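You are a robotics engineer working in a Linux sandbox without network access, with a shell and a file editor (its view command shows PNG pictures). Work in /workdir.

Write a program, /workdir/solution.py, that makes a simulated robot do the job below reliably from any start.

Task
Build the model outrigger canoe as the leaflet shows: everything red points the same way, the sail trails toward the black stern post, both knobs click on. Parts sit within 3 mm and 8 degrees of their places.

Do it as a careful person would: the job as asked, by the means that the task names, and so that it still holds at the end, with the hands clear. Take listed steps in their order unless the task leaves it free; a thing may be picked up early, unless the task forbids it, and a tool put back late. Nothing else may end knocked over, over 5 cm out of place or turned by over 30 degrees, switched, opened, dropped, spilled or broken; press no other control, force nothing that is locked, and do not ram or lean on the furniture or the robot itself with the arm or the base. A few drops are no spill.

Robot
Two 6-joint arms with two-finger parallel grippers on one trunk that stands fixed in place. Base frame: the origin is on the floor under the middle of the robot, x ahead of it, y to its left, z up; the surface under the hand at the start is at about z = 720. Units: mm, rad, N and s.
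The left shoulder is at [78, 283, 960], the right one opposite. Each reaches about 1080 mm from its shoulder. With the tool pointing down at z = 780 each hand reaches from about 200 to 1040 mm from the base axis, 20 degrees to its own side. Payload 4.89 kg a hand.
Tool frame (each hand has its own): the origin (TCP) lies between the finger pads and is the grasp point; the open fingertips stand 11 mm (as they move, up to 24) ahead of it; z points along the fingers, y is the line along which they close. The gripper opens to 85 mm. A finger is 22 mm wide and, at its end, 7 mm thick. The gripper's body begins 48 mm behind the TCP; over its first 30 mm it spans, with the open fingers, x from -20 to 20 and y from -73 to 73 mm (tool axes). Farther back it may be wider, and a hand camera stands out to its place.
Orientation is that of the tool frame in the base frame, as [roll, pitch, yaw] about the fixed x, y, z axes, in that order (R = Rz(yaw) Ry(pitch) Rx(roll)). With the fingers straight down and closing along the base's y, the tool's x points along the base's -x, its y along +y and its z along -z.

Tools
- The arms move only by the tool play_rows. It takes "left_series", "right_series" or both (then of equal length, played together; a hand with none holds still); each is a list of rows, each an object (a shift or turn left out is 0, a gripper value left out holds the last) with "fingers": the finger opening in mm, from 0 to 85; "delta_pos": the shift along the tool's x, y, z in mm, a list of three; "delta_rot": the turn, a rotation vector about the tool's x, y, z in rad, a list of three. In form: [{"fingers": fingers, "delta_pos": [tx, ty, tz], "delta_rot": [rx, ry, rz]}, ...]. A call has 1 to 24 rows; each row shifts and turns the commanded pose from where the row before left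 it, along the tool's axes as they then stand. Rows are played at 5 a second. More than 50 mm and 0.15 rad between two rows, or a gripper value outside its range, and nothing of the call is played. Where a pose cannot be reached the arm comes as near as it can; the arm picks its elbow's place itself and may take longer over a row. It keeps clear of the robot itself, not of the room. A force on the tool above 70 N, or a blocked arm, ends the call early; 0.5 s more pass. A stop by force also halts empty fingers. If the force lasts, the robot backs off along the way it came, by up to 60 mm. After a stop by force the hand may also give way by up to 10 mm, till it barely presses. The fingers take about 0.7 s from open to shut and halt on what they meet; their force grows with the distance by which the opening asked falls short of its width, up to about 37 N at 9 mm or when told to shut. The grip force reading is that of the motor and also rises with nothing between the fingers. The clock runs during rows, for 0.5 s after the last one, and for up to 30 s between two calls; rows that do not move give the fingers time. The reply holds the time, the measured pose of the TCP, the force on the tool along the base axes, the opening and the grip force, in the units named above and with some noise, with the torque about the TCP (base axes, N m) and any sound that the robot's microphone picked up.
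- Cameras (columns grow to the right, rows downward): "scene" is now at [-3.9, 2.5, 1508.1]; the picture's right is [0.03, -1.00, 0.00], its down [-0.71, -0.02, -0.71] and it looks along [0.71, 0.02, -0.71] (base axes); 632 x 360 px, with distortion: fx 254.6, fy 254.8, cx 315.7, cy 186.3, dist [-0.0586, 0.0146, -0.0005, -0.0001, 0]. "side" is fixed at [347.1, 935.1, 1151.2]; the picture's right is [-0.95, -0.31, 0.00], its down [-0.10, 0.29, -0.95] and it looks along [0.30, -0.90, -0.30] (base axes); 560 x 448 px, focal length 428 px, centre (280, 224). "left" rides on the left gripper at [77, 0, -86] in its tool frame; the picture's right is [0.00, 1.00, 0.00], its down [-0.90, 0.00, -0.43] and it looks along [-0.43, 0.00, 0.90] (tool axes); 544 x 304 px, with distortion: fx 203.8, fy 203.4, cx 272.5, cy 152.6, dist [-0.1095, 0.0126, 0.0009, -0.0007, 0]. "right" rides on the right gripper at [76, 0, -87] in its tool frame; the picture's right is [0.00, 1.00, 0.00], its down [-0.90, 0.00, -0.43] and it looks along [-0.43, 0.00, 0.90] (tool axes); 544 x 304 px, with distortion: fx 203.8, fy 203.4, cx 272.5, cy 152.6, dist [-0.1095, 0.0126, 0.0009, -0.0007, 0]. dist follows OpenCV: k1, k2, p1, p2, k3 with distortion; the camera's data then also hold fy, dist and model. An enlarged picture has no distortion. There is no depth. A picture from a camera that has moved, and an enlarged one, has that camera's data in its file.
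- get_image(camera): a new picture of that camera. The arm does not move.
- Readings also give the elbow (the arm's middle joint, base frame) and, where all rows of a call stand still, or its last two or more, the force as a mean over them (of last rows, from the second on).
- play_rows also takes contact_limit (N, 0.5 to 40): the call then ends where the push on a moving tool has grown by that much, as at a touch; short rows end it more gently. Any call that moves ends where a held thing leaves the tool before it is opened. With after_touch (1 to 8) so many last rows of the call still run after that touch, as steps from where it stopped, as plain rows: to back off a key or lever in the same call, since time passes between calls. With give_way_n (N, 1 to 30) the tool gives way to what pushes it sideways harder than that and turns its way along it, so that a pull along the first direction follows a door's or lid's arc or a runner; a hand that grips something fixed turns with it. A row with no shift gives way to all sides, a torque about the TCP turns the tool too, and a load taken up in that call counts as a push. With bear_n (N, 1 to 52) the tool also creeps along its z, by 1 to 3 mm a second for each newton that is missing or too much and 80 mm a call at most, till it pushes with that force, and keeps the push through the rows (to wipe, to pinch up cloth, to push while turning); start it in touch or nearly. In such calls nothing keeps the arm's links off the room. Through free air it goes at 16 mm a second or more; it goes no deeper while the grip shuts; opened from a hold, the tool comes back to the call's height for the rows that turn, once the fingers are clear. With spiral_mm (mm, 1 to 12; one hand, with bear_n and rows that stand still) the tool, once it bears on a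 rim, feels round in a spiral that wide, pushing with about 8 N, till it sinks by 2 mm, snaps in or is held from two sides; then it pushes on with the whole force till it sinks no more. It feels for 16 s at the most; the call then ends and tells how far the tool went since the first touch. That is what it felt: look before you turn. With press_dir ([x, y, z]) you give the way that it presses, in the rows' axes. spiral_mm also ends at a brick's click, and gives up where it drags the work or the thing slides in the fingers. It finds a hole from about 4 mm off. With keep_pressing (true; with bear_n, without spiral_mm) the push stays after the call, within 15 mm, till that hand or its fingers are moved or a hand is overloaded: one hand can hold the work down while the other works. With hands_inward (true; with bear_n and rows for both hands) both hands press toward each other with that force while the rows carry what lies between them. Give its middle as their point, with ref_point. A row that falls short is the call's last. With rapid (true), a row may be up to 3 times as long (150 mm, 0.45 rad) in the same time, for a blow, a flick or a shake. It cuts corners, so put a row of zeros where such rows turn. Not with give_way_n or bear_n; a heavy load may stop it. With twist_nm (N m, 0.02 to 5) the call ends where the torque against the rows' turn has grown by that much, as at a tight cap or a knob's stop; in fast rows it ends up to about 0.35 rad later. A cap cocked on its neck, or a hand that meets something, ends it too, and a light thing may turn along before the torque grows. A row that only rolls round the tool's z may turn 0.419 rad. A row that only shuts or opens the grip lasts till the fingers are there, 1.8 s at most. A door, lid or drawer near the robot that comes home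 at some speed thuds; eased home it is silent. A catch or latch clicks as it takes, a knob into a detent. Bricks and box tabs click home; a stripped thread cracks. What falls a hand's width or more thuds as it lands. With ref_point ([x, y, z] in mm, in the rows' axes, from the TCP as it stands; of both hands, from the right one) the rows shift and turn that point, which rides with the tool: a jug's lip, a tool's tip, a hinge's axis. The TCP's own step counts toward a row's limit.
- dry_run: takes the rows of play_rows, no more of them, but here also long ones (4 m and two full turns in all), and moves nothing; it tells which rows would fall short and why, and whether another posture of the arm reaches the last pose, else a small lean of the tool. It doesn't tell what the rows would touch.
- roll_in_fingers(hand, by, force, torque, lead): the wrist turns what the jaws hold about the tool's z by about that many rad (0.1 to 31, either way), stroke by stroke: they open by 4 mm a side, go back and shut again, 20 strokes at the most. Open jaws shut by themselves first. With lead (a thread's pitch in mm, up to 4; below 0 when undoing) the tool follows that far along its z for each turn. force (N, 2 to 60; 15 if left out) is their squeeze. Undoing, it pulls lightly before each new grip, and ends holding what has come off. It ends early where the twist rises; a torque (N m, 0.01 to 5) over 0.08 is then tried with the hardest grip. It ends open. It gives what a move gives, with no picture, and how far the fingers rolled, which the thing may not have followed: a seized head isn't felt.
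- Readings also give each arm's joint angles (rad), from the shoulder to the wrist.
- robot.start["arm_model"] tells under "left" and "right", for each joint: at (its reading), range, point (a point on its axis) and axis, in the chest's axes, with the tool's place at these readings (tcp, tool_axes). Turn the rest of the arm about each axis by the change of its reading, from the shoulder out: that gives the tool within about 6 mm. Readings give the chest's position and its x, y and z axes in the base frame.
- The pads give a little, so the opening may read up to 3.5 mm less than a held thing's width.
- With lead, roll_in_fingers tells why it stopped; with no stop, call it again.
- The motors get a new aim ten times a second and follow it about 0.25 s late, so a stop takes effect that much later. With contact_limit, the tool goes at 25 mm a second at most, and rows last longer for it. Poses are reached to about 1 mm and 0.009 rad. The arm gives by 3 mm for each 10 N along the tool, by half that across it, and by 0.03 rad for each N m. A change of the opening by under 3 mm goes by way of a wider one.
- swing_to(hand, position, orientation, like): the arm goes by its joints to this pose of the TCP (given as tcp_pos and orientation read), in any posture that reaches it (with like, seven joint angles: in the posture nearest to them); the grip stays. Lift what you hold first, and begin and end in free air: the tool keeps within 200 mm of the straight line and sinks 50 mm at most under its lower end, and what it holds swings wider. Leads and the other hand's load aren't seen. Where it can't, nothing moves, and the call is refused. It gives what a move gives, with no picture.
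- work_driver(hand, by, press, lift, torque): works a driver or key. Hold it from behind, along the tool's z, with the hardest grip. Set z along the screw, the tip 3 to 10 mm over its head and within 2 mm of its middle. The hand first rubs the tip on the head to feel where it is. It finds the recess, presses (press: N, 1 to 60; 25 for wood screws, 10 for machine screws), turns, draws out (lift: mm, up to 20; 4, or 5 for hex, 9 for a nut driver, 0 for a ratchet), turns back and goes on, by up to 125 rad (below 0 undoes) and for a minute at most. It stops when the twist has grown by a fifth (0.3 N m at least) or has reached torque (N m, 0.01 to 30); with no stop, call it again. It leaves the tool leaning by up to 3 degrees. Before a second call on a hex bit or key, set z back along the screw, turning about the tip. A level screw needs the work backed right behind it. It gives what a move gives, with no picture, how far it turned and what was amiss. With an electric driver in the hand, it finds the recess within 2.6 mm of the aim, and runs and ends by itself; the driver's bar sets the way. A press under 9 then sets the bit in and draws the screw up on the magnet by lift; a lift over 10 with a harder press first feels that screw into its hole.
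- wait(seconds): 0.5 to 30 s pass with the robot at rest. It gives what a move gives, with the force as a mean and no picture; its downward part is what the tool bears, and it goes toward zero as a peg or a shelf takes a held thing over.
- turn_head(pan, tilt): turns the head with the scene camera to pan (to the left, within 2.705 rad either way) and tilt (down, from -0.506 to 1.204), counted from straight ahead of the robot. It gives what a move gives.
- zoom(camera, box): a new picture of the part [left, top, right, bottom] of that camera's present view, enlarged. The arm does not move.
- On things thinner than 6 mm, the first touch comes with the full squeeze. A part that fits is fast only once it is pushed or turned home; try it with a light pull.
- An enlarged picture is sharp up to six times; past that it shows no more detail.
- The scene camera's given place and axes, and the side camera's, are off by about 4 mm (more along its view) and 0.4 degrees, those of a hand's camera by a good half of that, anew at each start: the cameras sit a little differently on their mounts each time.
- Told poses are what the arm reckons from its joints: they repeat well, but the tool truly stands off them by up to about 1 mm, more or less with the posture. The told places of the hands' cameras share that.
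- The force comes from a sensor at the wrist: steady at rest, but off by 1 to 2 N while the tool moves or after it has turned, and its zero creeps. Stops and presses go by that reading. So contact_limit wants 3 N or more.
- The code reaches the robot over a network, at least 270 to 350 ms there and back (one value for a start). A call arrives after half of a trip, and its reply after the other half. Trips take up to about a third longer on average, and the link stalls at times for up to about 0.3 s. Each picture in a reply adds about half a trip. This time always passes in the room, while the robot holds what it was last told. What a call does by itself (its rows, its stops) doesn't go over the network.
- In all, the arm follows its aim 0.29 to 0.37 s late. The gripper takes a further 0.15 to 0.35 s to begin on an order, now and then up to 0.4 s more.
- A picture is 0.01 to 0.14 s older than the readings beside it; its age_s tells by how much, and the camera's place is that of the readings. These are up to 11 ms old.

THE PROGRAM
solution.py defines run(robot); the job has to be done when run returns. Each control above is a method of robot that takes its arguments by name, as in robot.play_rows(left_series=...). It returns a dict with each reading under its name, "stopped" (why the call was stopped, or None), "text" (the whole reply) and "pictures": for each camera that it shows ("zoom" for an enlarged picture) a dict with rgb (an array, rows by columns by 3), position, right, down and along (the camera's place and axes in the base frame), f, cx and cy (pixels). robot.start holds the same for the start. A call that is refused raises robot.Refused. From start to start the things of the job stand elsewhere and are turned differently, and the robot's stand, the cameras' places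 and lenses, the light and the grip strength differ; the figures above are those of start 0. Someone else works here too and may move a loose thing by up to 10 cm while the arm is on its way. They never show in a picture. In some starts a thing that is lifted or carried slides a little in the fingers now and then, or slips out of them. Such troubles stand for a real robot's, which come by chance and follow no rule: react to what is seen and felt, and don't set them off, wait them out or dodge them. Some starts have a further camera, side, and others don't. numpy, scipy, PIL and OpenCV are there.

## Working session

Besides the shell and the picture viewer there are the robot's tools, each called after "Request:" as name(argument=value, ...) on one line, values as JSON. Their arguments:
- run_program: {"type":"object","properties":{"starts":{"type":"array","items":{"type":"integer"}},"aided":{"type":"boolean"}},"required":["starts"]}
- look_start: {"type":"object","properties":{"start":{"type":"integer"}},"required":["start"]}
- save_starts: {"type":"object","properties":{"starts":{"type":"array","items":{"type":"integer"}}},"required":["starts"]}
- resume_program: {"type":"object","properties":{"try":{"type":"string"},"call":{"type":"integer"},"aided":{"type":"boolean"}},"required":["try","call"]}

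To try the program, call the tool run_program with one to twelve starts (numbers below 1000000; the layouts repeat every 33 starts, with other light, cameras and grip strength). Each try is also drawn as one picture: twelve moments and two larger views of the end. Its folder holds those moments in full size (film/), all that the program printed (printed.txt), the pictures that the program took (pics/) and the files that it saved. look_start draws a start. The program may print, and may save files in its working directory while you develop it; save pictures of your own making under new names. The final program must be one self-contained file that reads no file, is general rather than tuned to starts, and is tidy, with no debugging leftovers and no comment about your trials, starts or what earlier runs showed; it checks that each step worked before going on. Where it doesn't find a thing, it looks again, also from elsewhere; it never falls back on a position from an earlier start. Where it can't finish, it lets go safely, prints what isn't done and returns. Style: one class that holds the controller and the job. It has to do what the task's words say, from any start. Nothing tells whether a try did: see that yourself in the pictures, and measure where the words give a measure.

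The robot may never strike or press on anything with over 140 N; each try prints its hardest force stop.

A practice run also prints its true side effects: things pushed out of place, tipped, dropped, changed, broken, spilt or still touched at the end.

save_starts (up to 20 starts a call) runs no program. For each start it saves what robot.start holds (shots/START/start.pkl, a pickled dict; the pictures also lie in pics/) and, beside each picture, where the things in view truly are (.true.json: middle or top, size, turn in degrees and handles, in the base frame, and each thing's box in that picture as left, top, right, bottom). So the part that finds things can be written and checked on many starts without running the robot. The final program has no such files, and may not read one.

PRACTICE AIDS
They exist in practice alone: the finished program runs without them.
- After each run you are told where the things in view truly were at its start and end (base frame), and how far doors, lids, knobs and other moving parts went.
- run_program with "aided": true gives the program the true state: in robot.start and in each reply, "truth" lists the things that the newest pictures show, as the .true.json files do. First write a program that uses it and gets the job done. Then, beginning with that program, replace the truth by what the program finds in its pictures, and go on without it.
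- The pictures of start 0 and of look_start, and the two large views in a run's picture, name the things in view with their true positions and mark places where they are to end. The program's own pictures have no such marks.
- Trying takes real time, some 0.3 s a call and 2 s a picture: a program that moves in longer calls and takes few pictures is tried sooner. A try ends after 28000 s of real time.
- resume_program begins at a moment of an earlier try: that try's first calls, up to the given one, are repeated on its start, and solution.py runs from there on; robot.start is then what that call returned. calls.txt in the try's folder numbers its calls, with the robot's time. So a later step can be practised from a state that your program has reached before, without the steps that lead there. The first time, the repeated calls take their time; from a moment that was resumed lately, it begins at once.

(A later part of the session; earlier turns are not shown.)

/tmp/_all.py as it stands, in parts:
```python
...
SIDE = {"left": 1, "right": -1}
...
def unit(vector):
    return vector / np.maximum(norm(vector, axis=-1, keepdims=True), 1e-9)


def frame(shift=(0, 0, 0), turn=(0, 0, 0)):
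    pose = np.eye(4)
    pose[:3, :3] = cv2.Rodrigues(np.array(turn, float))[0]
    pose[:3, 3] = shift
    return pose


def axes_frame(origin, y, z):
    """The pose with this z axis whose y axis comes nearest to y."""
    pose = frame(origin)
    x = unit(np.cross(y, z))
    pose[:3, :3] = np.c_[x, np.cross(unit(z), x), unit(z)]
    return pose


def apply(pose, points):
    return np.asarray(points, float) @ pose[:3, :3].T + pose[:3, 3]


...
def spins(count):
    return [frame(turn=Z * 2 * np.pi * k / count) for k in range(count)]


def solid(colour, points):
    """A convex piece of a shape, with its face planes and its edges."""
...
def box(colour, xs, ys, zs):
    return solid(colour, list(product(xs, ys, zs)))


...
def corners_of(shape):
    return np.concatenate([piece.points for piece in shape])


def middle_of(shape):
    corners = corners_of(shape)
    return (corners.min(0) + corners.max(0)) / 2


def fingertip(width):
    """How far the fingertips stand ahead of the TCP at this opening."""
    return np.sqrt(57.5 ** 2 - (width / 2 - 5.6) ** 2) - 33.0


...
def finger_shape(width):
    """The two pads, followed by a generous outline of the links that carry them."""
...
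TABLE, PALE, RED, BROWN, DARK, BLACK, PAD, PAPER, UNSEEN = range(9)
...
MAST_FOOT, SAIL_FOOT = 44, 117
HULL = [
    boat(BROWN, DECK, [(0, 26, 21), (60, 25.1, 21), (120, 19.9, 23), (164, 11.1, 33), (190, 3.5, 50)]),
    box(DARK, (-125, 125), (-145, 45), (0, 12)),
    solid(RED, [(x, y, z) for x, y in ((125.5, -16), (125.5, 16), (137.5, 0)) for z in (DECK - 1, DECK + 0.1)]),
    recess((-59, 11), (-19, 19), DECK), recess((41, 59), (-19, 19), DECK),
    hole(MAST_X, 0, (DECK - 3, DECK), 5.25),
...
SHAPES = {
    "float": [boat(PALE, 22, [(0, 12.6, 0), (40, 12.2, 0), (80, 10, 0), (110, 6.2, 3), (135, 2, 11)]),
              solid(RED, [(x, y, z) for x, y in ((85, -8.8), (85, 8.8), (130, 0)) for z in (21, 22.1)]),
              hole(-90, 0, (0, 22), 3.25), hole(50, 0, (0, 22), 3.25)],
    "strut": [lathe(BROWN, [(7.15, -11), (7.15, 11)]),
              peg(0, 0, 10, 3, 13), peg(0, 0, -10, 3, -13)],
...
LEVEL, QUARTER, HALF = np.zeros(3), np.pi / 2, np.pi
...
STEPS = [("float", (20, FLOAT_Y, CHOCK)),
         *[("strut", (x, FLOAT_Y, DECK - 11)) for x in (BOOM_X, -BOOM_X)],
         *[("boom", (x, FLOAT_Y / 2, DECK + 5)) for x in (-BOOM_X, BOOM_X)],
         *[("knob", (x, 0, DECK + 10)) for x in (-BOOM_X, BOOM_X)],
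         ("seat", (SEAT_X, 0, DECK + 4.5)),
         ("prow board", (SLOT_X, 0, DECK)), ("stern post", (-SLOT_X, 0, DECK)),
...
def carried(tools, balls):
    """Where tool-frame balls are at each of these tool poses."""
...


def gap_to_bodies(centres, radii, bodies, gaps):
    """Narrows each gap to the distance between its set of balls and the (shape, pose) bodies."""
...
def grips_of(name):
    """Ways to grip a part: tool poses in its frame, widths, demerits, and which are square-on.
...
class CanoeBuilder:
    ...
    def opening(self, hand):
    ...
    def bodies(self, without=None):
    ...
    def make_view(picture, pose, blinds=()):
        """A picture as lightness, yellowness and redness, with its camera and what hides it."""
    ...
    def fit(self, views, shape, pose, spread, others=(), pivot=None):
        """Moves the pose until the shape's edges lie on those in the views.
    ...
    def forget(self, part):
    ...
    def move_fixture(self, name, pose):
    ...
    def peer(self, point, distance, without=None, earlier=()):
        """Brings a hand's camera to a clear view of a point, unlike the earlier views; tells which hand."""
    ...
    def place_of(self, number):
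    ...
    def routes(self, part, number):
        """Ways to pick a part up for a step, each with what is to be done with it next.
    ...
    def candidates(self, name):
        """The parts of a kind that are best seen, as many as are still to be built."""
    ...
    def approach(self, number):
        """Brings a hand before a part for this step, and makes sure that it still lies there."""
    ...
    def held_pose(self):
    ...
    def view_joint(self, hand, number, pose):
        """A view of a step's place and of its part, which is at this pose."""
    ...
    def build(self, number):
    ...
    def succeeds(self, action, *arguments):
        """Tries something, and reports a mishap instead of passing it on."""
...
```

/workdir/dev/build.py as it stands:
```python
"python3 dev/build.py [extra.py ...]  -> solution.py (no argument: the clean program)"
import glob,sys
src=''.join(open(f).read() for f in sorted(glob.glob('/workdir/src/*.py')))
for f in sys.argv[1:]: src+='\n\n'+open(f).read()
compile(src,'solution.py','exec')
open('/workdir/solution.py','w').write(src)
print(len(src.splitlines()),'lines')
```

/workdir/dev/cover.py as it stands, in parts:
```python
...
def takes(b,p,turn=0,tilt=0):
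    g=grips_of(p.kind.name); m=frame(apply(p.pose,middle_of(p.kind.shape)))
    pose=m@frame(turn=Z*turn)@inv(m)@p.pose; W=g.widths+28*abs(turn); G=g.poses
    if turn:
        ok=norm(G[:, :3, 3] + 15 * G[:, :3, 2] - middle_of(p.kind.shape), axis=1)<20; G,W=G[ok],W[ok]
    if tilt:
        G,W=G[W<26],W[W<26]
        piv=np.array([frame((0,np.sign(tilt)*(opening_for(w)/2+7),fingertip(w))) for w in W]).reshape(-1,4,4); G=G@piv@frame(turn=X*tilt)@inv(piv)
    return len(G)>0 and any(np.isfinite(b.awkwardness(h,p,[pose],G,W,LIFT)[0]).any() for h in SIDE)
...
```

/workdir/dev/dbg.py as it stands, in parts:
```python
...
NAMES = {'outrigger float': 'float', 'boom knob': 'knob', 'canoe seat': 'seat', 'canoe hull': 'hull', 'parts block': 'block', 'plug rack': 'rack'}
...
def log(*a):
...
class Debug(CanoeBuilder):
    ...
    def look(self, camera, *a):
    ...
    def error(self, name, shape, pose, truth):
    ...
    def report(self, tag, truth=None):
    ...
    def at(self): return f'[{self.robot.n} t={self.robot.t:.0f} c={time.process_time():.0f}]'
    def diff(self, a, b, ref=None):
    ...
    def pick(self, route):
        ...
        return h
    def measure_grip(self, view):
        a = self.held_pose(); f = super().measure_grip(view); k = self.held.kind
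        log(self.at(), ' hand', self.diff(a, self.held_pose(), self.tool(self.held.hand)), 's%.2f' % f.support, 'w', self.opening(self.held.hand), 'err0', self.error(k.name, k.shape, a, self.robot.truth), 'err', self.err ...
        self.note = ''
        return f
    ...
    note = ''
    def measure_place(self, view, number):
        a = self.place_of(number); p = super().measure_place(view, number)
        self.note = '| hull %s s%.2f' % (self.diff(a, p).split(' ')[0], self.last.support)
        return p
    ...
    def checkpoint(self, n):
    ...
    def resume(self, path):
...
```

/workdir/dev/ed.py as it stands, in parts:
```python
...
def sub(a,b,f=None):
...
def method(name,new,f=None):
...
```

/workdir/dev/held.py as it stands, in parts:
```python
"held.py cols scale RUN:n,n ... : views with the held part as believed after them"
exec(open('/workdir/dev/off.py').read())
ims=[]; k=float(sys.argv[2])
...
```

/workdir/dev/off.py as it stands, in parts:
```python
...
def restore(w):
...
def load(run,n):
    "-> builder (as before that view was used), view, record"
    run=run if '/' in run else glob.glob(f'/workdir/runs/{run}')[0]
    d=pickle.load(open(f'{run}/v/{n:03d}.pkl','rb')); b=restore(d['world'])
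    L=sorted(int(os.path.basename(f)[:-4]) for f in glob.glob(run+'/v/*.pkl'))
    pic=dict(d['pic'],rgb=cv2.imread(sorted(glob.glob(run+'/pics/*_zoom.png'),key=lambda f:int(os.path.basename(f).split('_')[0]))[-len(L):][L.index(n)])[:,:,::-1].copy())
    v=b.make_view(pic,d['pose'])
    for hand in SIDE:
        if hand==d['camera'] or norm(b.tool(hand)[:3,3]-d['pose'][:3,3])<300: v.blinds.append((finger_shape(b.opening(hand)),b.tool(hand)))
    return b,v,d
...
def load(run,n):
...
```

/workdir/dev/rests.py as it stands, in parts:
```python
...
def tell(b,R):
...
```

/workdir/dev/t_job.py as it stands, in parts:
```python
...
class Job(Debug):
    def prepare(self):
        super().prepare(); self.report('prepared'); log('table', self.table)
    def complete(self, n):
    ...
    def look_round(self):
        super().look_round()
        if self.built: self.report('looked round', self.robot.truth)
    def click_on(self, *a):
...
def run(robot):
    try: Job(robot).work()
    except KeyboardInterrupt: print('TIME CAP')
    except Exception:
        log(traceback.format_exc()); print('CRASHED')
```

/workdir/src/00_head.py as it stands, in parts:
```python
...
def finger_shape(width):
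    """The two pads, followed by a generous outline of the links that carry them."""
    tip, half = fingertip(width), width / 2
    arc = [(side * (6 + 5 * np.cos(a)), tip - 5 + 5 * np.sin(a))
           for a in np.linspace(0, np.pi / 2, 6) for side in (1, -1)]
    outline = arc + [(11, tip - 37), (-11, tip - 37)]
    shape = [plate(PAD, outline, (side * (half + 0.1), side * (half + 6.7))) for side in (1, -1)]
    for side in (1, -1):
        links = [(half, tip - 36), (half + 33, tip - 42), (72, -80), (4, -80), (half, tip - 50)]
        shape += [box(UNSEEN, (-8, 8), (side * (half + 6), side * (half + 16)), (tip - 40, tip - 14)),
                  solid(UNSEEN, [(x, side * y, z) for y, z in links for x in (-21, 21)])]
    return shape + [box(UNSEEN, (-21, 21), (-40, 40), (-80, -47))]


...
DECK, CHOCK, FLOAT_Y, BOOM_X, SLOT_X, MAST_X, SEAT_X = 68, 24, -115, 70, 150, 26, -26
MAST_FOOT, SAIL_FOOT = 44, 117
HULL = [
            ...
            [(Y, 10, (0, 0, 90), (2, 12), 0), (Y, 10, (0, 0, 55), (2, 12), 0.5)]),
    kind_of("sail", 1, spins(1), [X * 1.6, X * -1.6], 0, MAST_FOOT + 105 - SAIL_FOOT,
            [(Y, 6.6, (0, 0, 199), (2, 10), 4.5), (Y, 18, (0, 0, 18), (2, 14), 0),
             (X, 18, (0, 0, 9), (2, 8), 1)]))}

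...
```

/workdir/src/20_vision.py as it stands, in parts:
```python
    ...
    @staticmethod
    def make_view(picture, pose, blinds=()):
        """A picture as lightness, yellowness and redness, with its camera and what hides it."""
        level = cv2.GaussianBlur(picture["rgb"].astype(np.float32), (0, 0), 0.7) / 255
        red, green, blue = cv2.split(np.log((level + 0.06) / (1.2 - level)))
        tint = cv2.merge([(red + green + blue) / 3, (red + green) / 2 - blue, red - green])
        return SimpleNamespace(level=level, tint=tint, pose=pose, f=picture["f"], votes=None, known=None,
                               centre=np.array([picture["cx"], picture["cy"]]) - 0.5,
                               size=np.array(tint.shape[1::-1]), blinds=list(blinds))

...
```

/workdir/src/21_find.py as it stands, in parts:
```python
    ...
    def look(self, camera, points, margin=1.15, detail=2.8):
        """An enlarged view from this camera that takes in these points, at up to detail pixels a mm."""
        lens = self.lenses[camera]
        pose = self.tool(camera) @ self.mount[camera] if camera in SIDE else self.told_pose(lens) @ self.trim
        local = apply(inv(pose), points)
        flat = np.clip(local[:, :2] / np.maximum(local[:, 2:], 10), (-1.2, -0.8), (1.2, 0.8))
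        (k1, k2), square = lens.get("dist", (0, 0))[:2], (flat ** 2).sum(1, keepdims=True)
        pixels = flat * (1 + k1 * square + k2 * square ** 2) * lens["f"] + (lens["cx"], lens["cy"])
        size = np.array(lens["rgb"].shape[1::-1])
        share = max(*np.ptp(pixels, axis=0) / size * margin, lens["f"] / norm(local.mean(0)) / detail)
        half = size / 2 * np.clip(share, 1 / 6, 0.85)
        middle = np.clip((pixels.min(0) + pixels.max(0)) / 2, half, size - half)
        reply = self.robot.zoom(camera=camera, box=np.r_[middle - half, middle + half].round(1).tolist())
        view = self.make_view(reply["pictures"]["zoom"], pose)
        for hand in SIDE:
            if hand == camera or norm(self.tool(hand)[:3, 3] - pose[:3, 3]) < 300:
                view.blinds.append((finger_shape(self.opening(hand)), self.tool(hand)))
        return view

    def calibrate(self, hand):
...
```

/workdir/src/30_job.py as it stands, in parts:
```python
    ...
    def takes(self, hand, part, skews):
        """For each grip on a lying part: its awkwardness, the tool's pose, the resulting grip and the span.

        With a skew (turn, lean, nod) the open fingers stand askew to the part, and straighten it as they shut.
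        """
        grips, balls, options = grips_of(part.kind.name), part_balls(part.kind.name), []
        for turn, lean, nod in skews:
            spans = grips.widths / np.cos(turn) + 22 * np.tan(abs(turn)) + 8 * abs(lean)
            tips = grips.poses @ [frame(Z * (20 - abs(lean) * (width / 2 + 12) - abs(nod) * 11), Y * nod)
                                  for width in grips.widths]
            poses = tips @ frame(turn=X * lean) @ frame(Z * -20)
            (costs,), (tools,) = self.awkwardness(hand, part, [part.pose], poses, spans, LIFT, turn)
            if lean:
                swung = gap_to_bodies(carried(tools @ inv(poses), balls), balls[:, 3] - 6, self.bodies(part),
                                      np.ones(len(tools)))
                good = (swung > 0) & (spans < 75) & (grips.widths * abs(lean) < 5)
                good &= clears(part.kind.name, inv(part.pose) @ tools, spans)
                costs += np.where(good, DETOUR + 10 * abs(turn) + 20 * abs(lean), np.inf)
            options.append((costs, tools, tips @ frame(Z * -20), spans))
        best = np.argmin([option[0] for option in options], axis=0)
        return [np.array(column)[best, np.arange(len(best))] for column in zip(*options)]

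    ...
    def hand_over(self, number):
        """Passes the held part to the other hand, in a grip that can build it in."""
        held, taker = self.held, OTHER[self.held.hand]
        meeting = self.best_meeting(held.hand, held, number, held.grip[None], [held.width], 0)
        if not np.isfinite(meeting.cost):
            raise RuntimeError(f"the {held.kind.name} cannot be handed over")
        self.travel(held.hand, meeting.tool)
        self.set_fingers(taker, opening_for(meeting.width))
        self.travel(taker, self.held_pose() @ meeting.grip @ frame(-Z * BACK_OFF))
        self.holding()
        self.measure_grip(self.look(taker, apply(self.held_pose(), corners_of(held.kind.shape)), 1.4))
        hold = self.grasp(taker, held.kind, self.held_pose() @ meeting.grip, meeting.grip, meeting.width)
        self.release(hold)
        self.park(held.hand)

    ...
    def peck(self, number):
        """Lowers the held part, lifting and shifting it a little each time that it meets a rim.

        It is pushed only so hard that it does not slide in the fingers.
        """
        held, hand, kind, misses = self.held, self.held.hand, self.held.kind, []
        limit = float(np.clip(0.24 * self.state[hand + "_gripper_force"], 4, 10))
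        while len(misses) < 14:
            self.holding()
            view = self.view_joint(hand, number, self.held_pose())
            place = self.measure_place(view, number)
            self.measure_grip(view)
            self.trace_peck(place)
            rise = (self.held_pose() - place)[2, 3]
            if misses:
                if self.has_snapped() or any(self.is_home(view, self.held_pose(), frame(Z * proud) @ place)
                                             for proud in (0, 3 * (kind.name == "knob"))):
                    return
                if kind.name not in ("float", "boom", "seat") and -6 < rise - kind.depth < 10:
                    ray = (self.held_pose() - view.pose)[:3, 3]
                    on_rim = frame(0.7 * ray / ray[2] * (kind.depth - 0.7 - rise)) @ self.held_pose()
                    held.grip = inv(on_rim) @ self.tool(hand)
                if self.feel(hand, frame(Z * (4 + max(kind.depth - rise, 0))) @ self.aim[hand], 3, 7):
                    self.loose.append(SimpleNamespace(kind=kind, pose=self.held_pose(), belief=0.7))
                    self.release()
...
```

```bash
cd /workdir && grep -h "PICK sail" runs/012_start1[04]/log.txt | cut -c1-120; cat > /tmp/e.py <<'E'
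exec(open('/workdir/dev/ed.py').read())
sub('''            [(Y, 6.6, (0, 0, 199), (2, 10), 4.5), (Y, 18, (0, 0, 18), (2, 14), 0),
             (X, 18, (0, 0, 9), (2, 8), 1)]))}''','''            [(unit(Y + X * aslant), 18, (0, 0, 18), (4, 14), abs(aslant) / 5)
             for aslant in (0, -0.5, 0.5, -1.1, 1.1)]
            + [(unit(Y + X * aslant), 6.6, (0, 0, z), (2, 10), 2.5 + z / 100 + abs(aslant))
               for z, aslant in ((70, 0), (135, 0), (199, 0), (199, -0.45), (199, 0.45))]
            + [(X, 18, (0, 0, 6), (7, 10), 1)]))}''')
sub('''    return shape + [box(UNSEEN, (-21, 21), (-40, 40), (-80, -47))]''','''    return shape + [box(UNSEEN, (-21, 21), (-40, 40), (-80, -47)),
                    box(UNSEEN, (-42, 42), (-42, 42), (-300, -80))]''')
sub('''        view = self.make_view(reply["pictures"]["zoom"], pose)
        for hand in SIDE:
            if hand == camera or norm(self.tool(hand)[:3, 3] - pose[:3, 3]) < 300:
                view.blinds.append((finger_shape(self.opening(hand)), self.tool(hand)))
        return view
''','''        blinds = [(finger_shape(self.opening(hand)), self.tool(hand)) for hand in SIDE
                  if hand == camera or (self.held and hand == self.held.hand)]
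        return self.make_view(reply["pictures"]["zoom"], pose, blinds)
''')
sub('def make_view(picture, pose, blinds=()):','def make_view(picture, pose, blinds):')
sub('blinds=list(blinds))','blinds=blinds)')
method('measure_grip','''
    def measure_grip(self, views):
        """Finds how the part sits between the fingers; it takes clear signs to believe in a slide or a spin."""
        held, tool, pose = self.held, self.tool(self.held.hand), self.held_pose()
        pinch = apply(tool, Z * (fingertip(held.width) - 5))
        seen_from = axes_frame(pinch, tool[:3, 1], pinch - views[0].pose[:3, 3])
        upright = frame(pinch - pose[:3, 3]) @ pose
        depth = 1 if len(views) == 1 else 3
        guesses = (((0.9, 0.3, 0.3 * depth, 0.006 * depth, 0.012 * depth, 0.01 * depth), seen_from),
                   ((3.5, 0.5, 1.2 * depth, 0.02, 0.12, 0.06), seen_from),
                   ((0.6, 0.6, 0.6, 0.01, 0.01, 0.15), upright))
        fits = [self.fit(views, held.kind.shape, pose, spread, self.bodies(), pivot) for spread, pivot in guesses]
        found = max(fits, key=lambda found: found.support + 0.14 / depth * (found is fits[0]))
        if found.support > 0.25:
            held.grip = inv(found.pose) @ tool
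        return found
''')
sub('''self.measure_grip(self.look(taker, apply(self.held_pose(), corners_of(held.kind.shape)), 1.4))''',
    '''corners = apply(self.held_pose(), corners_of(held.kind.shape))
        self.measure_grip([self.look(hand, corners, 1.4) for hand in (taker, held.hand)])''')
method('measure_place','''
    def fit_canoe(self, view, number):
        """Where this view shows the hull and what is built on it to be, leaving out one step's part."""
        hull = self.fixtures["hull"]
        canoe = HULL + [solid(piece.colour, apply(inv(hull) @ part.pose, piece.points))
                        for step, part in self.built.items() if step != number for piece in part.kind.shape]
        part = (SHAPES[STEPS[number][0]], self.held_pose() if self.held else self.built[number].pose)
        stayed, moved = (self.fit([view], canoe, hull, (play, play, 0.5, 1e-4, 1e-4, 0.004 * play), [part],
                                  frame(self.place_of(number)[:3, 3])) for play in (1, 6))
        self.last = moved if moved.support > stayed.support + 0.08 else stayed
        return moved if moved.support > stayed.support + 0.08 else stayed

    def measure_place(self, view, number):
        """Where this view shows a step's place to be."""
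        found = self.fit_canoe(view, number)
        if found.support < 0.3:
            raise RuntimeError("the canoe is not where it was")
        self.move_fixture("hull", axes_frame((*found.pose[:2, 3], self.table), found.pose[:3, 1], Z))
        return found.pose @ frame(STEPS[number][1])

    def measure_joint(self, number):
        """Measures the held part and its place; gives the hand's view and the place.

        The sail's place leans with the mast, and the head's camera adds a view across the hand's.
        """
        views = [self.view_joint(self.held.hand, number, self.held_pose())]
        place = self.measure_place(views[0], number)
        if self.held.kind.name == "sail":
            hull, mast = place @ inv(frame(STEPS[number][1])), self.built[number - 1]
            across = self.look("scene", apply(hull, [(-190, 0, 20), (190, 0, 20), (0, 0, 330)]), 1.0)
            across.pose = hull @ inv(self.fit_canoe(across, number).pose) @ across.pose
            views.append(across)
            foot = hull @ frame(STEPS[number - 1][1])
            leaning = self.fit(views, mast.kind.shape, foot, (0.2, 0.2, 0.1, 0.015, 0.015, 1e-3),
                               self.bodies(mast) + [(SHAPES["sail"], self.held_pose())], foot)
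            self.trace_mast(leaning, foot)
            place = frame(apply(leaning.pose - foot, Z * MAST_LENGTH)) @ place
        self.measure_grip(views)
        return views[0], place
''')
sub('MAST_FOOT, SAIL_FOOT = 44, 117','MAST_FOOT, MAST_LENGTH, SAIL_FOOT = 44, 105, 117')
sub('MAST_FOOT + 105 - SAIL_FOOT','MAST_FOOT + MAST_LENGTH - SAIL_FOOT')
sub('''            view = self.view_joint(hand, number, self.held_pose())
            place = self.measure_place(view, number)
            self.measure_grip(view)
''','''            view, place = self.measure_joint(number)
''')
sub('''                                             for proud in (0, 3 * (kind.name == "knob"))):''','''                                             for proud in near_enough):''')
sub('''        while len(misses) < 14:''','''        near_enough = (0, 3) if kind.name == "knob" else np.linspace(-1, 1, 7) * max(kind.depth - 12, 0) / 3
        while len(misses) < 14:''')
sub('''            if lean:
                swung = gap_to_bodies(carried(tools @ inv(poses), balls), balls[:, 3] - 6, self.bodies(part),
                                      np.ones(len(tools)))''','''            if turn:
                swung = gap_to_bodies(carried(tools @ inv(poses), balls), balls[:, 3] - 6, self.bodies(part),
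                                      np.ones(len(tools)))''')
E
python3 /tmp/e.py
python3 - <<'E'
s=open('/workdir/dev/off.py').read()
s=s.replace("v=b.make_view(pic,d['pose'])","v=b.make_view(pic,d['pose'],[])").replace("norm(b.tool(hand)[:3,3]-d['pose'][:3,3])<300","(b.held and b.held.hand==hand)")
open('/workdir/dev/off.py','w').write(s)
open('/workdir/dev/dbg.py','a').write('''    def trace_mast(self, f, foot): log('      mast', self.diff(foot @ frame(Z * 105), f.pose @ frame(Z * 105)), 's%.2f' % f.support, 'err', self.error('mast', SHAPES['mast'], f.pose, self.robot.truth), 'across s%.2f' % self.last.support)\n''')
E
cat > dev/sails.py <<'E'
"sail routes in saved worlds"
__name__='x'
exec(open('/workdir/dev/rests.py').read())
print(len(grips_of('sail').poses))
for run in sys.argv[1:]:
    b=restore(pickle.load(open(f'/workdir/runs/{run}/v/step11.w','rb'))); t=time.time()
    p=b.candidates('sail')[0]; R=b.routes(p,11); r=min(R,key=lambda r:r.cost,default=None)
    print(run,p.pose[:2,3].round(),tell(b,R),r and r.grip[:3,2],r and apply(r.grip,Z*24).round(),'%.0fs'%(time.time()-t),flush=True)
E
export OMP_NUM_THREADS=1; python3 dev/sails.py 014_start{19,33,18,13,12,2,15} > /tmp/o1 & python3 dev/sails.py 014_start{41,44,49} 013_start{5,7,9} 012_start{3,10,14}; wait; cat /tmp/o1; python3 dev/rests.py 0 11
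```

```text
[231 t=502 c=54] PICK sail left cost 5.1 None w 18.0 tilt 39 at [870.9 345.8 856.2] b 0.93 err [-0.1  1.8  1.2]
[218 t=469 c=39] PICK sail left cost 4.9 None w 18.0 tilt 38 at [805.5 365.6 856.9] b 0.88 err [-0.5  3.6  1.9]
234
014_start41 [862. 236.] l> 17/2/6 [ 0.  0. -1.] [  0.   0. 189.] 1s
014_start44 [885. 196.] r 7/38/18 [-0.43  0.48 -0.77] [-4.  4. 12.] 0s
014_start49 [850. 241.] l> 17/8/6 [-0.17  0.   -0.98] [ -2.   0. 189.] 1s
013_start5 [894. 281.] l> 17/1/6 [ 0.  0. -1.] [  0.   0. 189.] 0s
013_start7 [855. 246.] l> 16/1/6 [ 0.  0. -1.] [  0.   0. 189.] 1s
013_start9 [814. 324.] l 6/37/18 [-0.43  0.48 -0.77] [-4.  4. 12.] 0s
012_start3 [901. 296.] l> 17/17/6 [-0.34  0.   -0.94] [ -3.   0. 126.] 0s
012_start10 [877. 303.] l 5/39/18 [-0.43  0.48 -0.77] [-4.  4. 12.] 0s
012_start14 [805. 322.] l 5/38/18 [-0.43  0.48 -0.77] [-4.  4. 12.] 0s
234
014_start19 [951. 348.] l> 18/27/6 [-0.46  0.21 -0.87] [ -4.   2. 191.] 0s
014_start33 [852. 345.] l> 17/8/6 [-0.17  0.   -0.98] [ -2.   0. 189.] 0s
014_start18 [905. 256.] l> 17/17/6 [-0.34  0.   -0.94] [ -3.   0. 126.] 1s
014_start13 [874. 200.] r 7/38/18 [-0.64  0.   -0.77] [-5.  0. 12.] 0s
014_start12 [742. 258.] l 6/38/18 [-0.43  0.48 -0.77] [-4.  4. 12.] 0s
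014_start2 [824. 326.] l> 17/7/6 [-0.17  0.   -0.98] [ -2.   0. 189.] 1s
014_start15 [811. 324.] l> 16/8/6 [-0.17  0.   -0.98] [ -2.   0. 189.] 1s
sail 0 ['l> 32/1/18', 'l> 29/1/18', 'l> 29/11/18', 'l> 28/1/18'] 4.2s
sail 1 ['l 8/21/18', 'r 8/21/18', 'r 9/21/18', 'l 8/21/18'] 0.1s
```

```bash
cd /workdir && cat > /tmp/e.py <<'E'
exec(open('/workdir/dev/ed.py').read())
sub('(0, -0.5, 0.5, -1.1, 1.1)]','np.tan(np.radians((0, -30, 30, -60, 60)))]')
sub('            if turn:\n','            if lean:\n')
E
python3 /tmp/e.py; cat > dev/sails2.py <<'E'
"sail routes in synthetic worlds"
__name__='x'
exec(open('/workdir/dev/rests.py').read())
out=[]
for seed in range(int(sys.argv[1]),int(sys.argv[2])):
    rng=np.random.default_rng(seed); U=rng.uniform
    b=restore(pickle.load(open('/workdir/runs/014_start19/v/step9.w','rb'))); H0=b.fixtures['hull']; B0=b.fixtures['block']
    H=frame((U(735,900),U(-135,85),b.table),Z*-QUARTER); b.move_fixture('hull',H); b.fixtures['rack']=H@inv(H0)@b.fixtures['rack']
    while True:
        B=H@frame((U(-365,-285),U(-160,50),0),Z*U(-.25,.25)); L=H@frame((U(-90,40),U(105,160),0),Z*U(-.1,.1))
        C=apply(B,[(x,y,20) for x in (-65,65) for y in range(-135,136,15)])
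        if gap_to_bodies(C[None],np.zeros(len(C)),[(HULL,H),([box(0,(-210,210),(0,193),(0,50))],L)],np.full(1,14.))[0]>13 and norm(apply(B,(0,110,0))[:2])<1123: break
    b.fixtures.update(block=B,leaflet=L); b.loose=[p for p in b.loose if p.belief>.5]
    for p in b.loose: p.pose=B@inv(B0)@p.pose
    r=[]
    for k in (9,10,11):
        p=b.candidates(STEPS[k][0])[0]; r.append(tell(b,b.routes(p,k))); b.forget(p); b.built[k]=SimpleNamespace(kind=p.kind,pose=b.place_of(k))
    if any('NONE' in a or '*' in a or '~' in a for a in r): print(seed,H[:2,3].round(),p.pose[:2,3].round(),(inv(H)@L)[:2,3].round(),r,flush=True)
    else: out.append(r[2].split('/')[0].replace(' ',''))
print(' '.join(out))
E
export OMP_NUM_THREADS=1; python3 dev/sails2.py 0 60 > /tmp/o1 & python3 dev/sails2.py 60 120; wait; cat /tmp/o1
```

```text
l>18 l>17 l>17 l>17 l>17 l>17 l>18 l>17 l>17 l>18 l>18 l>17 r6 l>18 l>19 l>17 l>17 l>17 l8 r6 l>18 l>17 l>17 l>17 l8 l>17 l>17 l>17 r6 r7 l>17 l>16 l>17 l>18 r6 l>16 l>17 l>20 l>17 l>19 l>17 l>19 l>17 l>18 l>17 l>17 l>18 l>16 l>17 l>17 l>18 l>17 r6 r6 l>18 l>18 l>17 l>18 l>17 l>17
r6 l6 l>17 r7 l>17 l>17 l>17 l>16 l6 l>19 l>17 r6 l8 l>17 l>19 l6 l>17 l>18 l6 l6 l>17 l>17 l>17 l>16 l>17 l>17 l>18 l>17 r6 l>17 l>17 l>18 l>17 l>17 l7 r6 l>17 l>18 l>17 l>17 l>16 l>20 l>18 l>19 l>18 l>18 l>18 l8 l>17 l>17 l>19 l>17 r6 l>17 l>17 l10 l>19 l>17 l8 l>16
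```

```bash
cd /workdir && cat > dev/t_drop.py <<'E'
class Job(Debug):
    "lets every part fall on its way, and photographs where it lands"
    armed = False
    def play(self, hand, rows, **options):
        if self.armed and self.held and hand == self.held.hand and any(f.name == 'travel' for f in traceback.extract_stack()):
            self.armed = False
            k = min(int(self.dice.uniform(0.15, 0.85) * len(rows)), 20)
            rows = rows[:k + 3]; rows[k]['fingers'] = min(self.held.width + 20, 85)
            super().play(hand, rows); self.aim[hand] = self.tool(hand)
            self.fell = apply(self.held_pose(), middle_of(self.held.kind.shape)); self.held = None
            log(self.at(), 'DROPPED', self.fell)
            raise RuntimeError('dropped')
        return super().play(hand, rows, **options)
    def drop(self, number):
        route = self.approach(number); self.pick(route); self.armed = True
        (route.change or self.insert)(number)
    def photograph(self, name):
        T = [t for t in self.seen if NAMES.get(t['name'], t['name']) == name]
        point = min([np.array(t['centre']) for t in T] or [self.fell], key=lambda c: norm((c - self.fell)[:2]))
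        if norm((point - self.fell)[:2]) > 200: point = self.fell
        point, views = np.r_[point[:2] + self.dice.normal(size=2) * 20, self.table + 25], []
        for _ in range(3):
            hand = self.peer(point, 240, None, views)
            views.append(self.look(hand, [point + 130 * spin[:3, 0] for spin in spins(12)], 1.0))
        log(self.at(), 'PHOTOS', repr((name, [v.n for v in views], point.round().tolist(), self.fell.round().tolist())))
    seen = []
    def observe(self, *a):
        self.seen = self.seen + list(self.robot.truth); super().observe(*a)
    def work(self):
        self.dice = np.random.default_rng(int(abs(self.tool('left')[0, 3]) * 1000))
        self.prepare(); self.report('prepared')
        for number in (9, 10, 11, 0, 1, 3, 5, 7, 8, 2, 4, 6):
            self.checkpoint(number); self.fell = None
            self.succeeds(self.drop, number); self.armed = False; self.seen = []
            self.succeeds(self.recover, number); self.report('looked round', self.seen)
            if self.fell is not None: self.succeeds(self.photograph, STEPS[number][0])
def run(robot):
    import builtins; say = print
    globals()['print'] = lambda *a, **k: say(*a, **k) if 'file' in k else None
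    try: Job(robot).work()
    except KeyboardInterrupt: say('TIME CAP')
    except Exception:
        log(traceback.format_exc()); say('CRASHED')
E
cat > dev/t_res.py <<'E'
def run(robot):
    b = Job(robot); b.resume(RESUME)
    try:
        for n in range(FIRST, LAST + 1):
            if not b.complete(n): break
        for hand in SIDE: b.succeeds(b.park, hand)
    except KeyboardInterrupt: print('TIME CAP')
    except Exception:
        log(traceback.format_exc()); print('CRASHED')
E
cat > dev/res.sh <<'E'
#!/bin/bash
# res.sh RUN FIRST [LAST]: builds a program that goes on from that step; prints the call to resume at
echo "RESUME, FIRST, LAST = '/workdir/runs/$1/v/step$2.w', $2, ${3:-11}" > /tmp/res_args.py
cd /workdir; python3 dev/build.py dev/dbg.py dev/t_job.py /tmp/res_args.py dev/t_res.py $4; grep "STEP $2 " runs/$1/log.txt
E
bash dev/res.sh 014_start13 11; sed -n '238,242p' runs/014_start13/calls.txt | cut -c1-100
```

```text
1853 lines
[239 t=502 c=34] STEP 11 sail
238 502.4 s play_rows
239 502.8 s zoom
240 508.9 s play_rows
241 510.8 s play_rows
242 517.6 s play_rows
```

```bash
cd /workdir && python3 dev/build.py dev/dbg.py dev/t_drop.py
```

```text
1864 lines
```

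Request:
run_program(starts=[66,67,69,71,72,75,76,37], aided=true)

```text
start 66: the program ran to its end; ended at 24 s after 14 calls; force stops 0; side effects: none; picture: runs/015_start66/film.png
truly, at the start (base frame, mm): outrigger float middle [696.0, -321.0, 731.0], turned -18.0 degrees; strut middle [1023.0, 332.0, 743.0], turned -69.0 degrees; boom middle [928.0, -233.0, 725.0], turned -170.0 degrees; strut middle [684.0, 290.0, 743.0], turned -62.0 degrees; boom middle [592.0, -215.0, 725.0], turned -72.0 degrees; canoe seat middle [804.0, -154.0, 724.0], turned 102.0 degrees; prow board middle [473.0, 249.0, 726.0], turned 79.0 degrees; stern post middle [795.0, 370.0, 779.0], turned -90.0 degrees; mast middle [685.0, 385.0, 777.0], turned -90.0 degrees; sail middle [855.0, 388.0, 855.0], turned -90.0 degrees; boom knob middle [865.0, -88.0, 728.0], turned 19.0 degrees; boom knob middle [867.0, -272.0, 728.0], turned -44.0 degrees; parts block middle [745.0, 385.0, 746.0], turned -90.0 degrees
truly, at the end (base frame, mm): outrigger float middle [696.0, -321.0, 731.0], turned -18.0 degrees; strut middle [1023.0, 332.0, 743.0], turned -69.0 degrees; boom middle [928.0, -233.0, 725.0], turned -170.0 degrees; strut middle [684.0, 290.0, 743.0], turned -62.0 degrees; boom middle [592.0, -215.0, 725.0], turned -72.0 degrees; canoe seat middle [804.0, -154.0, 724.0], turned 102.0 degrees; prow board middle [473.0, 249.0, 726.0], turned 79.0 degrees; stern post middle [795.0, 370.0, 779.0], turned -90.0 degrees; mast middle [685.0, 385.0, 777.0], turned -90.0 degrees; sail middle [855.0, 388.0, 855.0], turned -90.0 degrees; boom knob middle [865.0, -88.0, 728.0], turned 19.0 degrees; boom knob middle [867.0, -272.0, 728.0], turned -44.0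 degrees; ballast weight middle [640.0, -565.0, 728.0], turned -90.0 degrees; pink coral middle [659.0, -473.0, 753.0], turned -90.0 degrees; green coral middle [659.0, -417.0, 749.0], turned -90.0 degrees; yellow coral middle [713.0, -473.0, 761.0], turned -40.0 degrees
CRASHED

start 67: the program ran to its end; ended at 1148 s after 413 calls; force stops 0; side effects: none; picture: runs/015_start67/film.png
truly, at the start (base frame, mm): outrigger float middle [931.0, -310.0, 731.0], turned -158.0 degrees; strut middle [884.0, 123.0, 743.0], turned -130.0 degrees; boom middle [625.0, -165.0, 725.0], turned 100.0 degrees; strut middle [611.0, -46.0, 743.0], turned 175.0 degrees; boom middle [639.0, -286.0, 725.0], turned 105.0 degrees; canoe seat middle [750.0, -176.0, 724.0], turned -141.0 degrees; prow board middle [534.0, 316.0, 726.0], turned 42.0 degrees; stern post middle [816.0, 354.0, 779.0], turned -81.0 degrees; mast middle [705.0, 352.0, 777.0], turned -81.0 degrees; sail middle [873.0, 382.0, 855.0], turned -81.0 degrees; boom knob middle [816.0, -206.0, 728.0], turned 84.0 degrees; boom knob middle [870.0, -22.0, 728.0], turned 68.0 degrees
truly, at the end (base frame, mm): outrigger float middle [861.0, -64.0, 731.0], turned -96.0 degrees; strut middle [912.0, 95.0, 728.0], turned 164.0 degrees; boom middle [714.0, 67.0, 772.0], turned 77.0 degrees; strut middle [616.0, -13.0, 728.0], turned 121.0 degrees; boom middle [699.0, -175.0, 725.0], turned 100.0 degrees; canoe seat middle [837.0, -26.0, 751.0], turned 95.0 degrees; prow board middle [518.0, -7.0, 726.0], turned 32.0 degrees; stern post middle [767.0, 411.0, 748.0], turned -147.0 degrees; mast middle [905.0, 150.0, 725.0], turned -11.0 degrees; sail middle [821.0, 507.0, 732.0], turned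 -166.0 degrees; boom knob middle [823.0, -47.0, 742.0], turned 100.0 degrees; boom knob middle [889.0, 8.0, 728.0], turned -37.0 degrees; canoe hull middle [735.0, 70.0, 764.0], turned -90.0 degrees; leaflet middle [1026.0, 81.0, 853.0], turned -89.0 degrees; pink coral middle [767.0, -417.0, 753.0], turned -40.0 degrees; yellow coral middle [821.0, -417.0, 761.0], turned -90.0 degrees

start 69: the program ran to its end; ended at 999 s after 408 calls; force stops 0; side effects: none; picture: runs/015_start69/film.png
truly, at the start (base frame, mm): outrigger float middle [1046.0, -343.0, 731.0], turned 113.0 degrees; strut middle [1006.0, 300.0, 743.0], turned -121.0 degrees; boom middle [597.0, -180.0, 725.0], turned -91.0 degrees; strut middle [625.0, 61.0, 743.0], turned -116.0 degrees; boom middle [755.0, -309.0, 725.0], turned 88.0 degrees; canoe seat middle [858.0, -234.0, 724.0], turned 92.0 degrees; prow board middle [547.0, 241.0, 726.0], turned 124.0 degrees; stern post middle [845.0, 320.0, 779.0], turned -90.0 degrees; mast middle [735.0, 335.0, 777.0], turned -90.0 degrees; sail middle [905.0, 338.0, 855.0], turned -90.0 degrees; boom knob middle [914.0, -129.0, 728.0], turned -136.0 degrees; boom knob middle [861.0, -309.0, 728.0], turned 106.0 degrees; green coral middle [709.0, -467.0, 749.0], turned -90.0 degrees; purple coral middle [763.0, -468.0, 757.0], turned -90.0 degrees; pink coral middle [817.0, -467.0, 753.0], turned -40.0 degrees; parts block middle [795.0, 335.0, 746.0], turned -90.0 degrees
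truly, at the end (base frame, mm): outrigger float middle [1096.0, -236.0, 731.0], turned 20.0 degrees; strut middle [837.0, 28.0, 776.0], turned 139.0 degrees; boom middle [728.0, 58.0, 741.0], turned -166.0 degrees; strut middle [513.0, 92.0, 727.0], turned -104.0 degrees; boom middle [780.0, -161.0, 767.0], turned 11.0 degrees; canoe seat middle [923.0, -42.0, 724.0], turned -135.0 degrees; prow board middle [568.0, 104.0, 734.0], turned 128.0 degrees; stern post middle [849.0, 198.0, 726.0], turned -11.0 degrees; mast middle [796.0, 182.0, 733.0], turned -161.0 degrees; sail middle [535.0, 89.0, 733.0], turned -133.0 degrees; boom knob middle [905.0, -99.0, 729.0], turned -71.0 degrees; boom knob middle [860.0, 22.0, 796.0], turned 110.0 degrees; canoe hull middle [785.0, 20.0, 764.0], turned -90.0 degrees; leaflet middle [1065.0, 48.0, 853.0], turned -93.0 degrees; parts block middle [795.0, 335.0, 746.0], turned -90.0 degrees

start 71: the program ran to its end; ended at 1093 s after 332 calls; force stops 0; side effects: none; picture: runs/015_start71/film.png
truly, at the start (base frame, mm): outrigger float middle [1038.0, -429.0, 731.0], turned 14.0 degrees; strut middle [708.0, -51.0, 743.0], turned -38.0 degrees; boom middle [635.0, -117.0, 725.0], turned 158.0 degrees; strut middle [679.0, 72.0, 743.0], turned -91.0 degrees; boom middle [673.0, -290.0, 725.0], turned 34.0 degrees; canoe seat middle [812.0, -323.0, 724.0], turned -150.0 degrees; prow board middle [908.0, 196.0, 726.0], turned 1.0 degrees; stern post middle [831.0, 299.0, 779.0], turned -85.0 degrees; mast middle [720.0, 303.0, 777.0], turned -85.0 degrees; sail middle [889.0, 323.0, 855.0], turned -84.0 degrees; boom knob middle [1054.0, -337.0, 728.0], turned 114.0 degrees; boom knob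 middle [918.0, -293.0, 728.0], turned -56.0 degrees; parts block middle [780.0, 309.0, 746.0], turned -85.0 degrees
truly, at the end (base frame, mm): outrigger float middle [822.0, -71.0, 745.0], turned -91.0 degrees; strut middle [684.0, -43.0, 728.0], turned 6.0 degrees; boom middle [675.0, -125.0, 725.0], turned 26.0 degrees; strut middle [726.0, -27.0, 731.0], turned 49.0 degrees; boom middle [673.0, -290.0, 725.0], turned 34.0 degrees; canoe seat middle [949.0, -58.0, 733.0], turned -76.0 degrees; prow board middle [943.0, 136.0, 726.0], turned 101.0 degrees; stern post middle [860.0, 253.0, 748.0], turned -121.0 degrees; mast middle [870.0, -15.0, 793.0], turned 0.0 degrees; sail middle [784.0, 301.0, 753.0], turned -149.0 degrees; boom knob middle [963.0, -116.0, 729.0], turned 122.0 degrees; boom knob middle [940.0, -11.0, 728.0], turned -162.0 degrees; canoe hull middle [835.0, -30.0, 764.0], turned -90.0 degrees; leaflet middle [1075.0, 59.0, 853.0], turned -88.0 degrees; yellow coral middle [921.0, -517.0, 761.0], turned -90.0 degrees; pink coral middle [867.0, -517.0, 753.0], turned -40.0 degrees

start 72: the program ran to its end; ended at 1063 s after 352 calls; force stops 0; side effects: none; picture: runs/015_start72/film.png
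truly, at the start (base frame, mm): outrigger float middle [777.0, -344.0, 731.0], turned 5.0 degrees; strut middle [810.0, 446.0, 743.0], turned -93.0 degrees; boom middle [599.0, -78.0, 725.0], turned 166.0 degrees; strut middle [463.0, 271.0, 743.0], turned -32.0 degrees; boom middle [707.0, -237.0, 725.0], turned 119.0 degrees; canoe seat middle [868.0, -83.0, 724.0], turned 12.0 degrees; prow board middle [692.0, 421.0, 726.0], turned 0.0 degrees; stern post middle [801.0, 319.0, 779.0], turned -90.0 degrees; mast middle [691.0, 334.0, 777.0], turned -90.0 degrees; sail middle [861.0, 337.0, 855.0], turned -90.0 degrees; boom knob middle [634.0, -402.0, 728.0], turned -6.0 degrees; boom knob middle [764.0, -396.0, 728.0], turned -144.0 degrees; canoe hull middle [735.0, 20.0, 764.0], turned -90.0 degrees; parts block middle [751.0, 334.0, 746.0], turned -90.0 degrees
truly, at the end (base frame, mm): outrigger float middle [637.0, -195.0, 731.0], turned -74.0 degrees; strut middle [885.0, 167.0, 728.0], turned 23.0 degrees; boom middle [670.0, 0.0, 741.0], turned -13.0 degrees; strut middle [532.0, 220.0, 728.0], turned 54.0 degrees; boom middle [736.0, -133.0, 735.0], turned -18.0 degrees; canoe seat middle [851.0, -31.0, 724.0], turned 177.0 degrees; prow board middle [615.0, 77.0, 726.0], turned 81.0 degrees; stern post middle [859.0, 207.0, 726.0], turned -53.0 degrees; mast middle [707.0, -26.0, 739.0], turned -113.0 degrees; sail middle [473.0, 92.0, 726.0], turned -153.0 degrees; boom knob middle [634.0, -402.0, 728.0], turned -6.0 degrees; boom knob middle [866.0, -192.0, 728.0], turned -129.0 degrees; canoe hull middle [735.0, 20.0, 764.0], turned -90.0 degrees; pink coral middle [767.0, -467.0, 753.0], turned -40.0 degrees; yellow coral middle [821.0,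 -467.0, 761.0], turned -90.0 degrees; purple coral middle [713.0, -468.0, 757.0], turned -90.0 degrees

start 75: the program ran to its end; ended at 51 s after 18 calls; force stops 0; side effects: none; picture: runs/015_start75/film.png
truly, at the start (base frame, mm): outrigger float middle [685.0, -350.0, 731.0], turned -6.0 degrees; strut middle [550.0, 265.0, 743.0], turned -97.0 degrees; boom middle [620.0, -199.0, 725.0], turned 90.0 degrees; strut middle [910.0, 254.0, 743.0], turned 144.0 degrees; boom middle [651.0, -290.0, 725.0], turned -89.0 degrees; canoe seat middle [780.0, -265.0, 724.0], turned 175.0 degrees; prow board middle [494.0, 419.0, 726.0], turned 39.0 degrees; stern post middle [756.0, 352.0, 779.0], turned -97.0 degrees; mast middle [648.0, 380.0, 777.0], turned -97.0 degrees; sail middle [817.0, 363.0, 855.0], turned -97.0 degrees; boom knob middle [914.0, -271.0, 728.0], turned 152.0 degrees; boom knob middle [727.0, -227.0, 728.0], turned 27.0 degrees; parts block middle [708.0, 373.0, 746.0], turned -97.0 degrees; canoe hull middle [685.0, 20.0, 764.0], turned -90.0 degrees
truly, at the end (base frame, mm): outrigger float middle [685.0, -350.0, 731.0], turned -6.0 degrees; strut middle [550.0, 265.0, 743.0], turned -97.0 degrees; boom middle [620.0, -199.0, 725.0], turned 90.0 degrees; strut middle [910.0, 254.0, 743.0], turned 144.0 degrees; boom middle [651.0, -290.0, 725.0], turned -89.0 degrees; canoe seat middle [780.0, -265.0, 724.0], turned 175.0 degrees; prow board middle [494.0, 419.0, 726.0], turned 39.0 degrees; stern post middle [756.0, 352.0, 779.0], turned -97.0 degrees; mast middle [648.0, 380.0, 777.0], turned -97.0 degrees; sail middle [817.0, 363.0, 855.0], turned -97.0 degrees; boom knob middle [914.0, -271.0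, 728.0], turned 152.0 degrees; boom knob middle [727.0, -227.0, 728.0], turned 27.0 degrees; pink coral middle [609.0, -523.0, 753.0], turned -90.0 degrees; ballast weight middle [590.0, -615.0, 728.0], turned -90.0 degrees; green coral middle [609.0, -467.0, 749.0], turned -90.0 degrees; yellow coral middle [663.0, -523.0, 761.0], turned -40.0 degrees
CRASHED

start 76: the program ran to its end; ended at 977 s after 328 calls; force stops 0; side effects: none; picture: runs/015_start76/film.png
truly, at the start (base frame, mm): outrigger float middle [572.0, -428.0, 731.0], turned 9.0 degrees; strut middle [559.0, 267.0, 743.0], turned 109.0 degrees; boom middle [699.0, -301.0, 725.0], turned -88.0 degrees; strut middle [517.0, 185.0, 743.0], turned -65.0 degrees; boom middle [564.0, -251.0, 725.0], turned -87.0 degrees; canoe seat middle [522.0, -151.0, 724.0], turned 81.0 degrees; prow board middle [480.0, 260.0, 726.0], turned -5.0 degrees; stern post middle [814.0, 319.0, 779.0], turned -83.0 degrees; mast middle [703.0, 322.0, 777.0], turned -83.0 degrees; sail middle [872.0, 344.0, 855.0], turned -83.0 degrees; boom knob middle [843.0, -438.0, 728.0], turned 135.0 degrees; boom knob middle [833.0, -208.0, 728.0], turned -96.0 degrees; canoe hull middle [685.0, -30.0, 764.0], turned -90.0 degrees; purple coral middle [663.0, -518.0, 757.0], turned -90.0 degrees; green coral middle [609.0, -517.0, 749.0], turned -90.0 degrees; pink coral middle [717.0, -517.0, 753.0], turned -40.0 degrees
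truly, at the end (base frame, mm): outrigger float middle [847.0, -29.0, 732.0], turned -89.0 degrees; strut middle [595.0, 193.0, 728.0], turned 22.0 degrees; boom middle [686.0, -225.0, 725.0], turned -135.0 degrees; strut middle [505.0, 239.0, 728.0], turned 99.0 degrees; boom middle [656.0, -51.0, 769.0], turned -63.0 degrees; canoe seat middle [551.0, -122.0, 724.0], turned 11.0 degrees; prow board middle [431.0, 87.0, 726.0], turned -65.0 degrees; stern post middle [826.0, 205.0, 726.0], turned -113.0 degrees; mast middle [850.0, 124.0, 725.0], turned 20.0 degrees; sail middle [847.0, 255.0, 756.0], turned 142.0 degrees; boom knob middle [775.0, -429.0, 729.0], turned 145.0 degrees; boom knob middle [810.0, -119.0, 728.0], turned -69.0 degrees; pink coral middle [717.0, -517.0, 753.0], turned -40.0 degrees; purple coral middle [663.0, -518.0, 757.0], turned -90.0 degrees; yellow coral middle [771.0, -517.0, 761.0], turned -90.0 degrees; green coral middle [609.0, -517.0, 749.0], turned -90.0 degrees

start 37: the program ran to its end; ended at 1306 s after 380 calls; force stops 0; side effects: none; picture: runs/015_start37/film.png
truly, at the start (base frame, mm): outrigger float middle [837.0, -491.0, 731.0], turned -1.0 degrees; strut middle [960.0, 117.0, 743.0], turned 113.0 degrees; boom middle [561.0, -223.0, 725.0], turned -11.0 degrees; strut middle [909.0, 279.0, 743.0], turned -7.0 degrees; boom middle [726.0, -389.0, 725.0], turned -124.0 degrees; canoe seat middle [844.0, -383.0, 724.0], turned 134.0 degrees; prow board middle [978.0, 34.0, 726.0], turned 92.0 degrees; stern post middle [805.0, 161.0, 779.0], turned -93.0 degrees; mast middle [696.0, 181.0, 777.0], turned -93.0 degrees; sail middle [866.0, 176.0, 855.0], turned -93.0 degrees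; boom knob middle [728.0, -557.0, 728.0], turned 102.0 degrees; parts block middle [756.0, 178.0, 746.0], turned -93.0 degrees
truly, at the end (base frame, mm): outrigger float middle [802.0, -227.0, 746.0], turned -100.0 degrees; strut middle [986.0, 136.0, 727.0], turned 123.0 degrees; boom middle [684.0, -175.0, 725.0], turned 25.0 degrees; strut middle [920.0, 109.0, 754.0], turned -16.0 degrees; boom middle [726.0, -389.0, 725.0], turned -124.0 degrees; canoe seat middle [992.0, -160.0, 724.0], turned -137.0 degrees; prow board middle [978.0, 34.0, 726.0], turned 92.0 degrees; stern post middle [882.0, 95.0, 742.0], turned -171.0 degrees; mast middle [981.0, -211.0, 725.0], turned -163.0 degrees; sail middle [939.0, 83.0, 744.0], turned -3.0 degrees; boom knob middle [981.0, -299.0, 729.0], turned 103.0 degrees; green coral middle [759.0, -617.0, 749.0], turned -90.0 degrees; pink coral middle [759.0, -673.0, 753.0], turned -90.0 degrees; purple coral middle [813.0, -617.0, 757.0], turned -90.0 degrees; ballast weight middle [740.0, -765.0, 728.0], turned -90.0 degrees; yellow coral middle [813.0, -673.0, 761.0], turned -40.0 degrees
TIME CAP
```

```bash
cd /workdir; for r in 66 75; do grep -v fixture runs/015_start$r/log.txt | tail -9 | cut -c1-140; done; grep -h TROUBLE runs/015*/log.txt | grep -v dropped | sed -e 's/^[^]]*] TROUBLE//' | sort | uniq -c | sort -rn | cut -c1-170; grep -H "stopped" runs/015*/log.txt | cut -c1-150 | head
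```

```text
    self.look_round()
    ~~~~~~~~~~~~~~~^^
  File "solution.py", line 1104, in look_round
    self.overview()
    ~~~~~~~~~~~~~^^
  File "solution.py", line 1101, in overview
    raise RuntimeError(f"the {name} is not to be seen")
RuntimeError: the leaflet is not to be seen

    self.prepare(); self.report('prepared')
    ~~~~~~~~~~~~^^
  File "solution.py", line 1645, in prepare
    self.calibrate(hand)
    ~~~~~~~~~~~~~~^^^^^^
  File "solution.py", line 840, in calibrate
    raise RuntimeError(f"the {hand} camera does not show the fingers")
RuntimeError: the left camera does not show the fingers

      1  no strut is to be seen ['drop', 'approach', 'find']
      1  no prow board is to be seen ['drop', 'approach', 'find']
```

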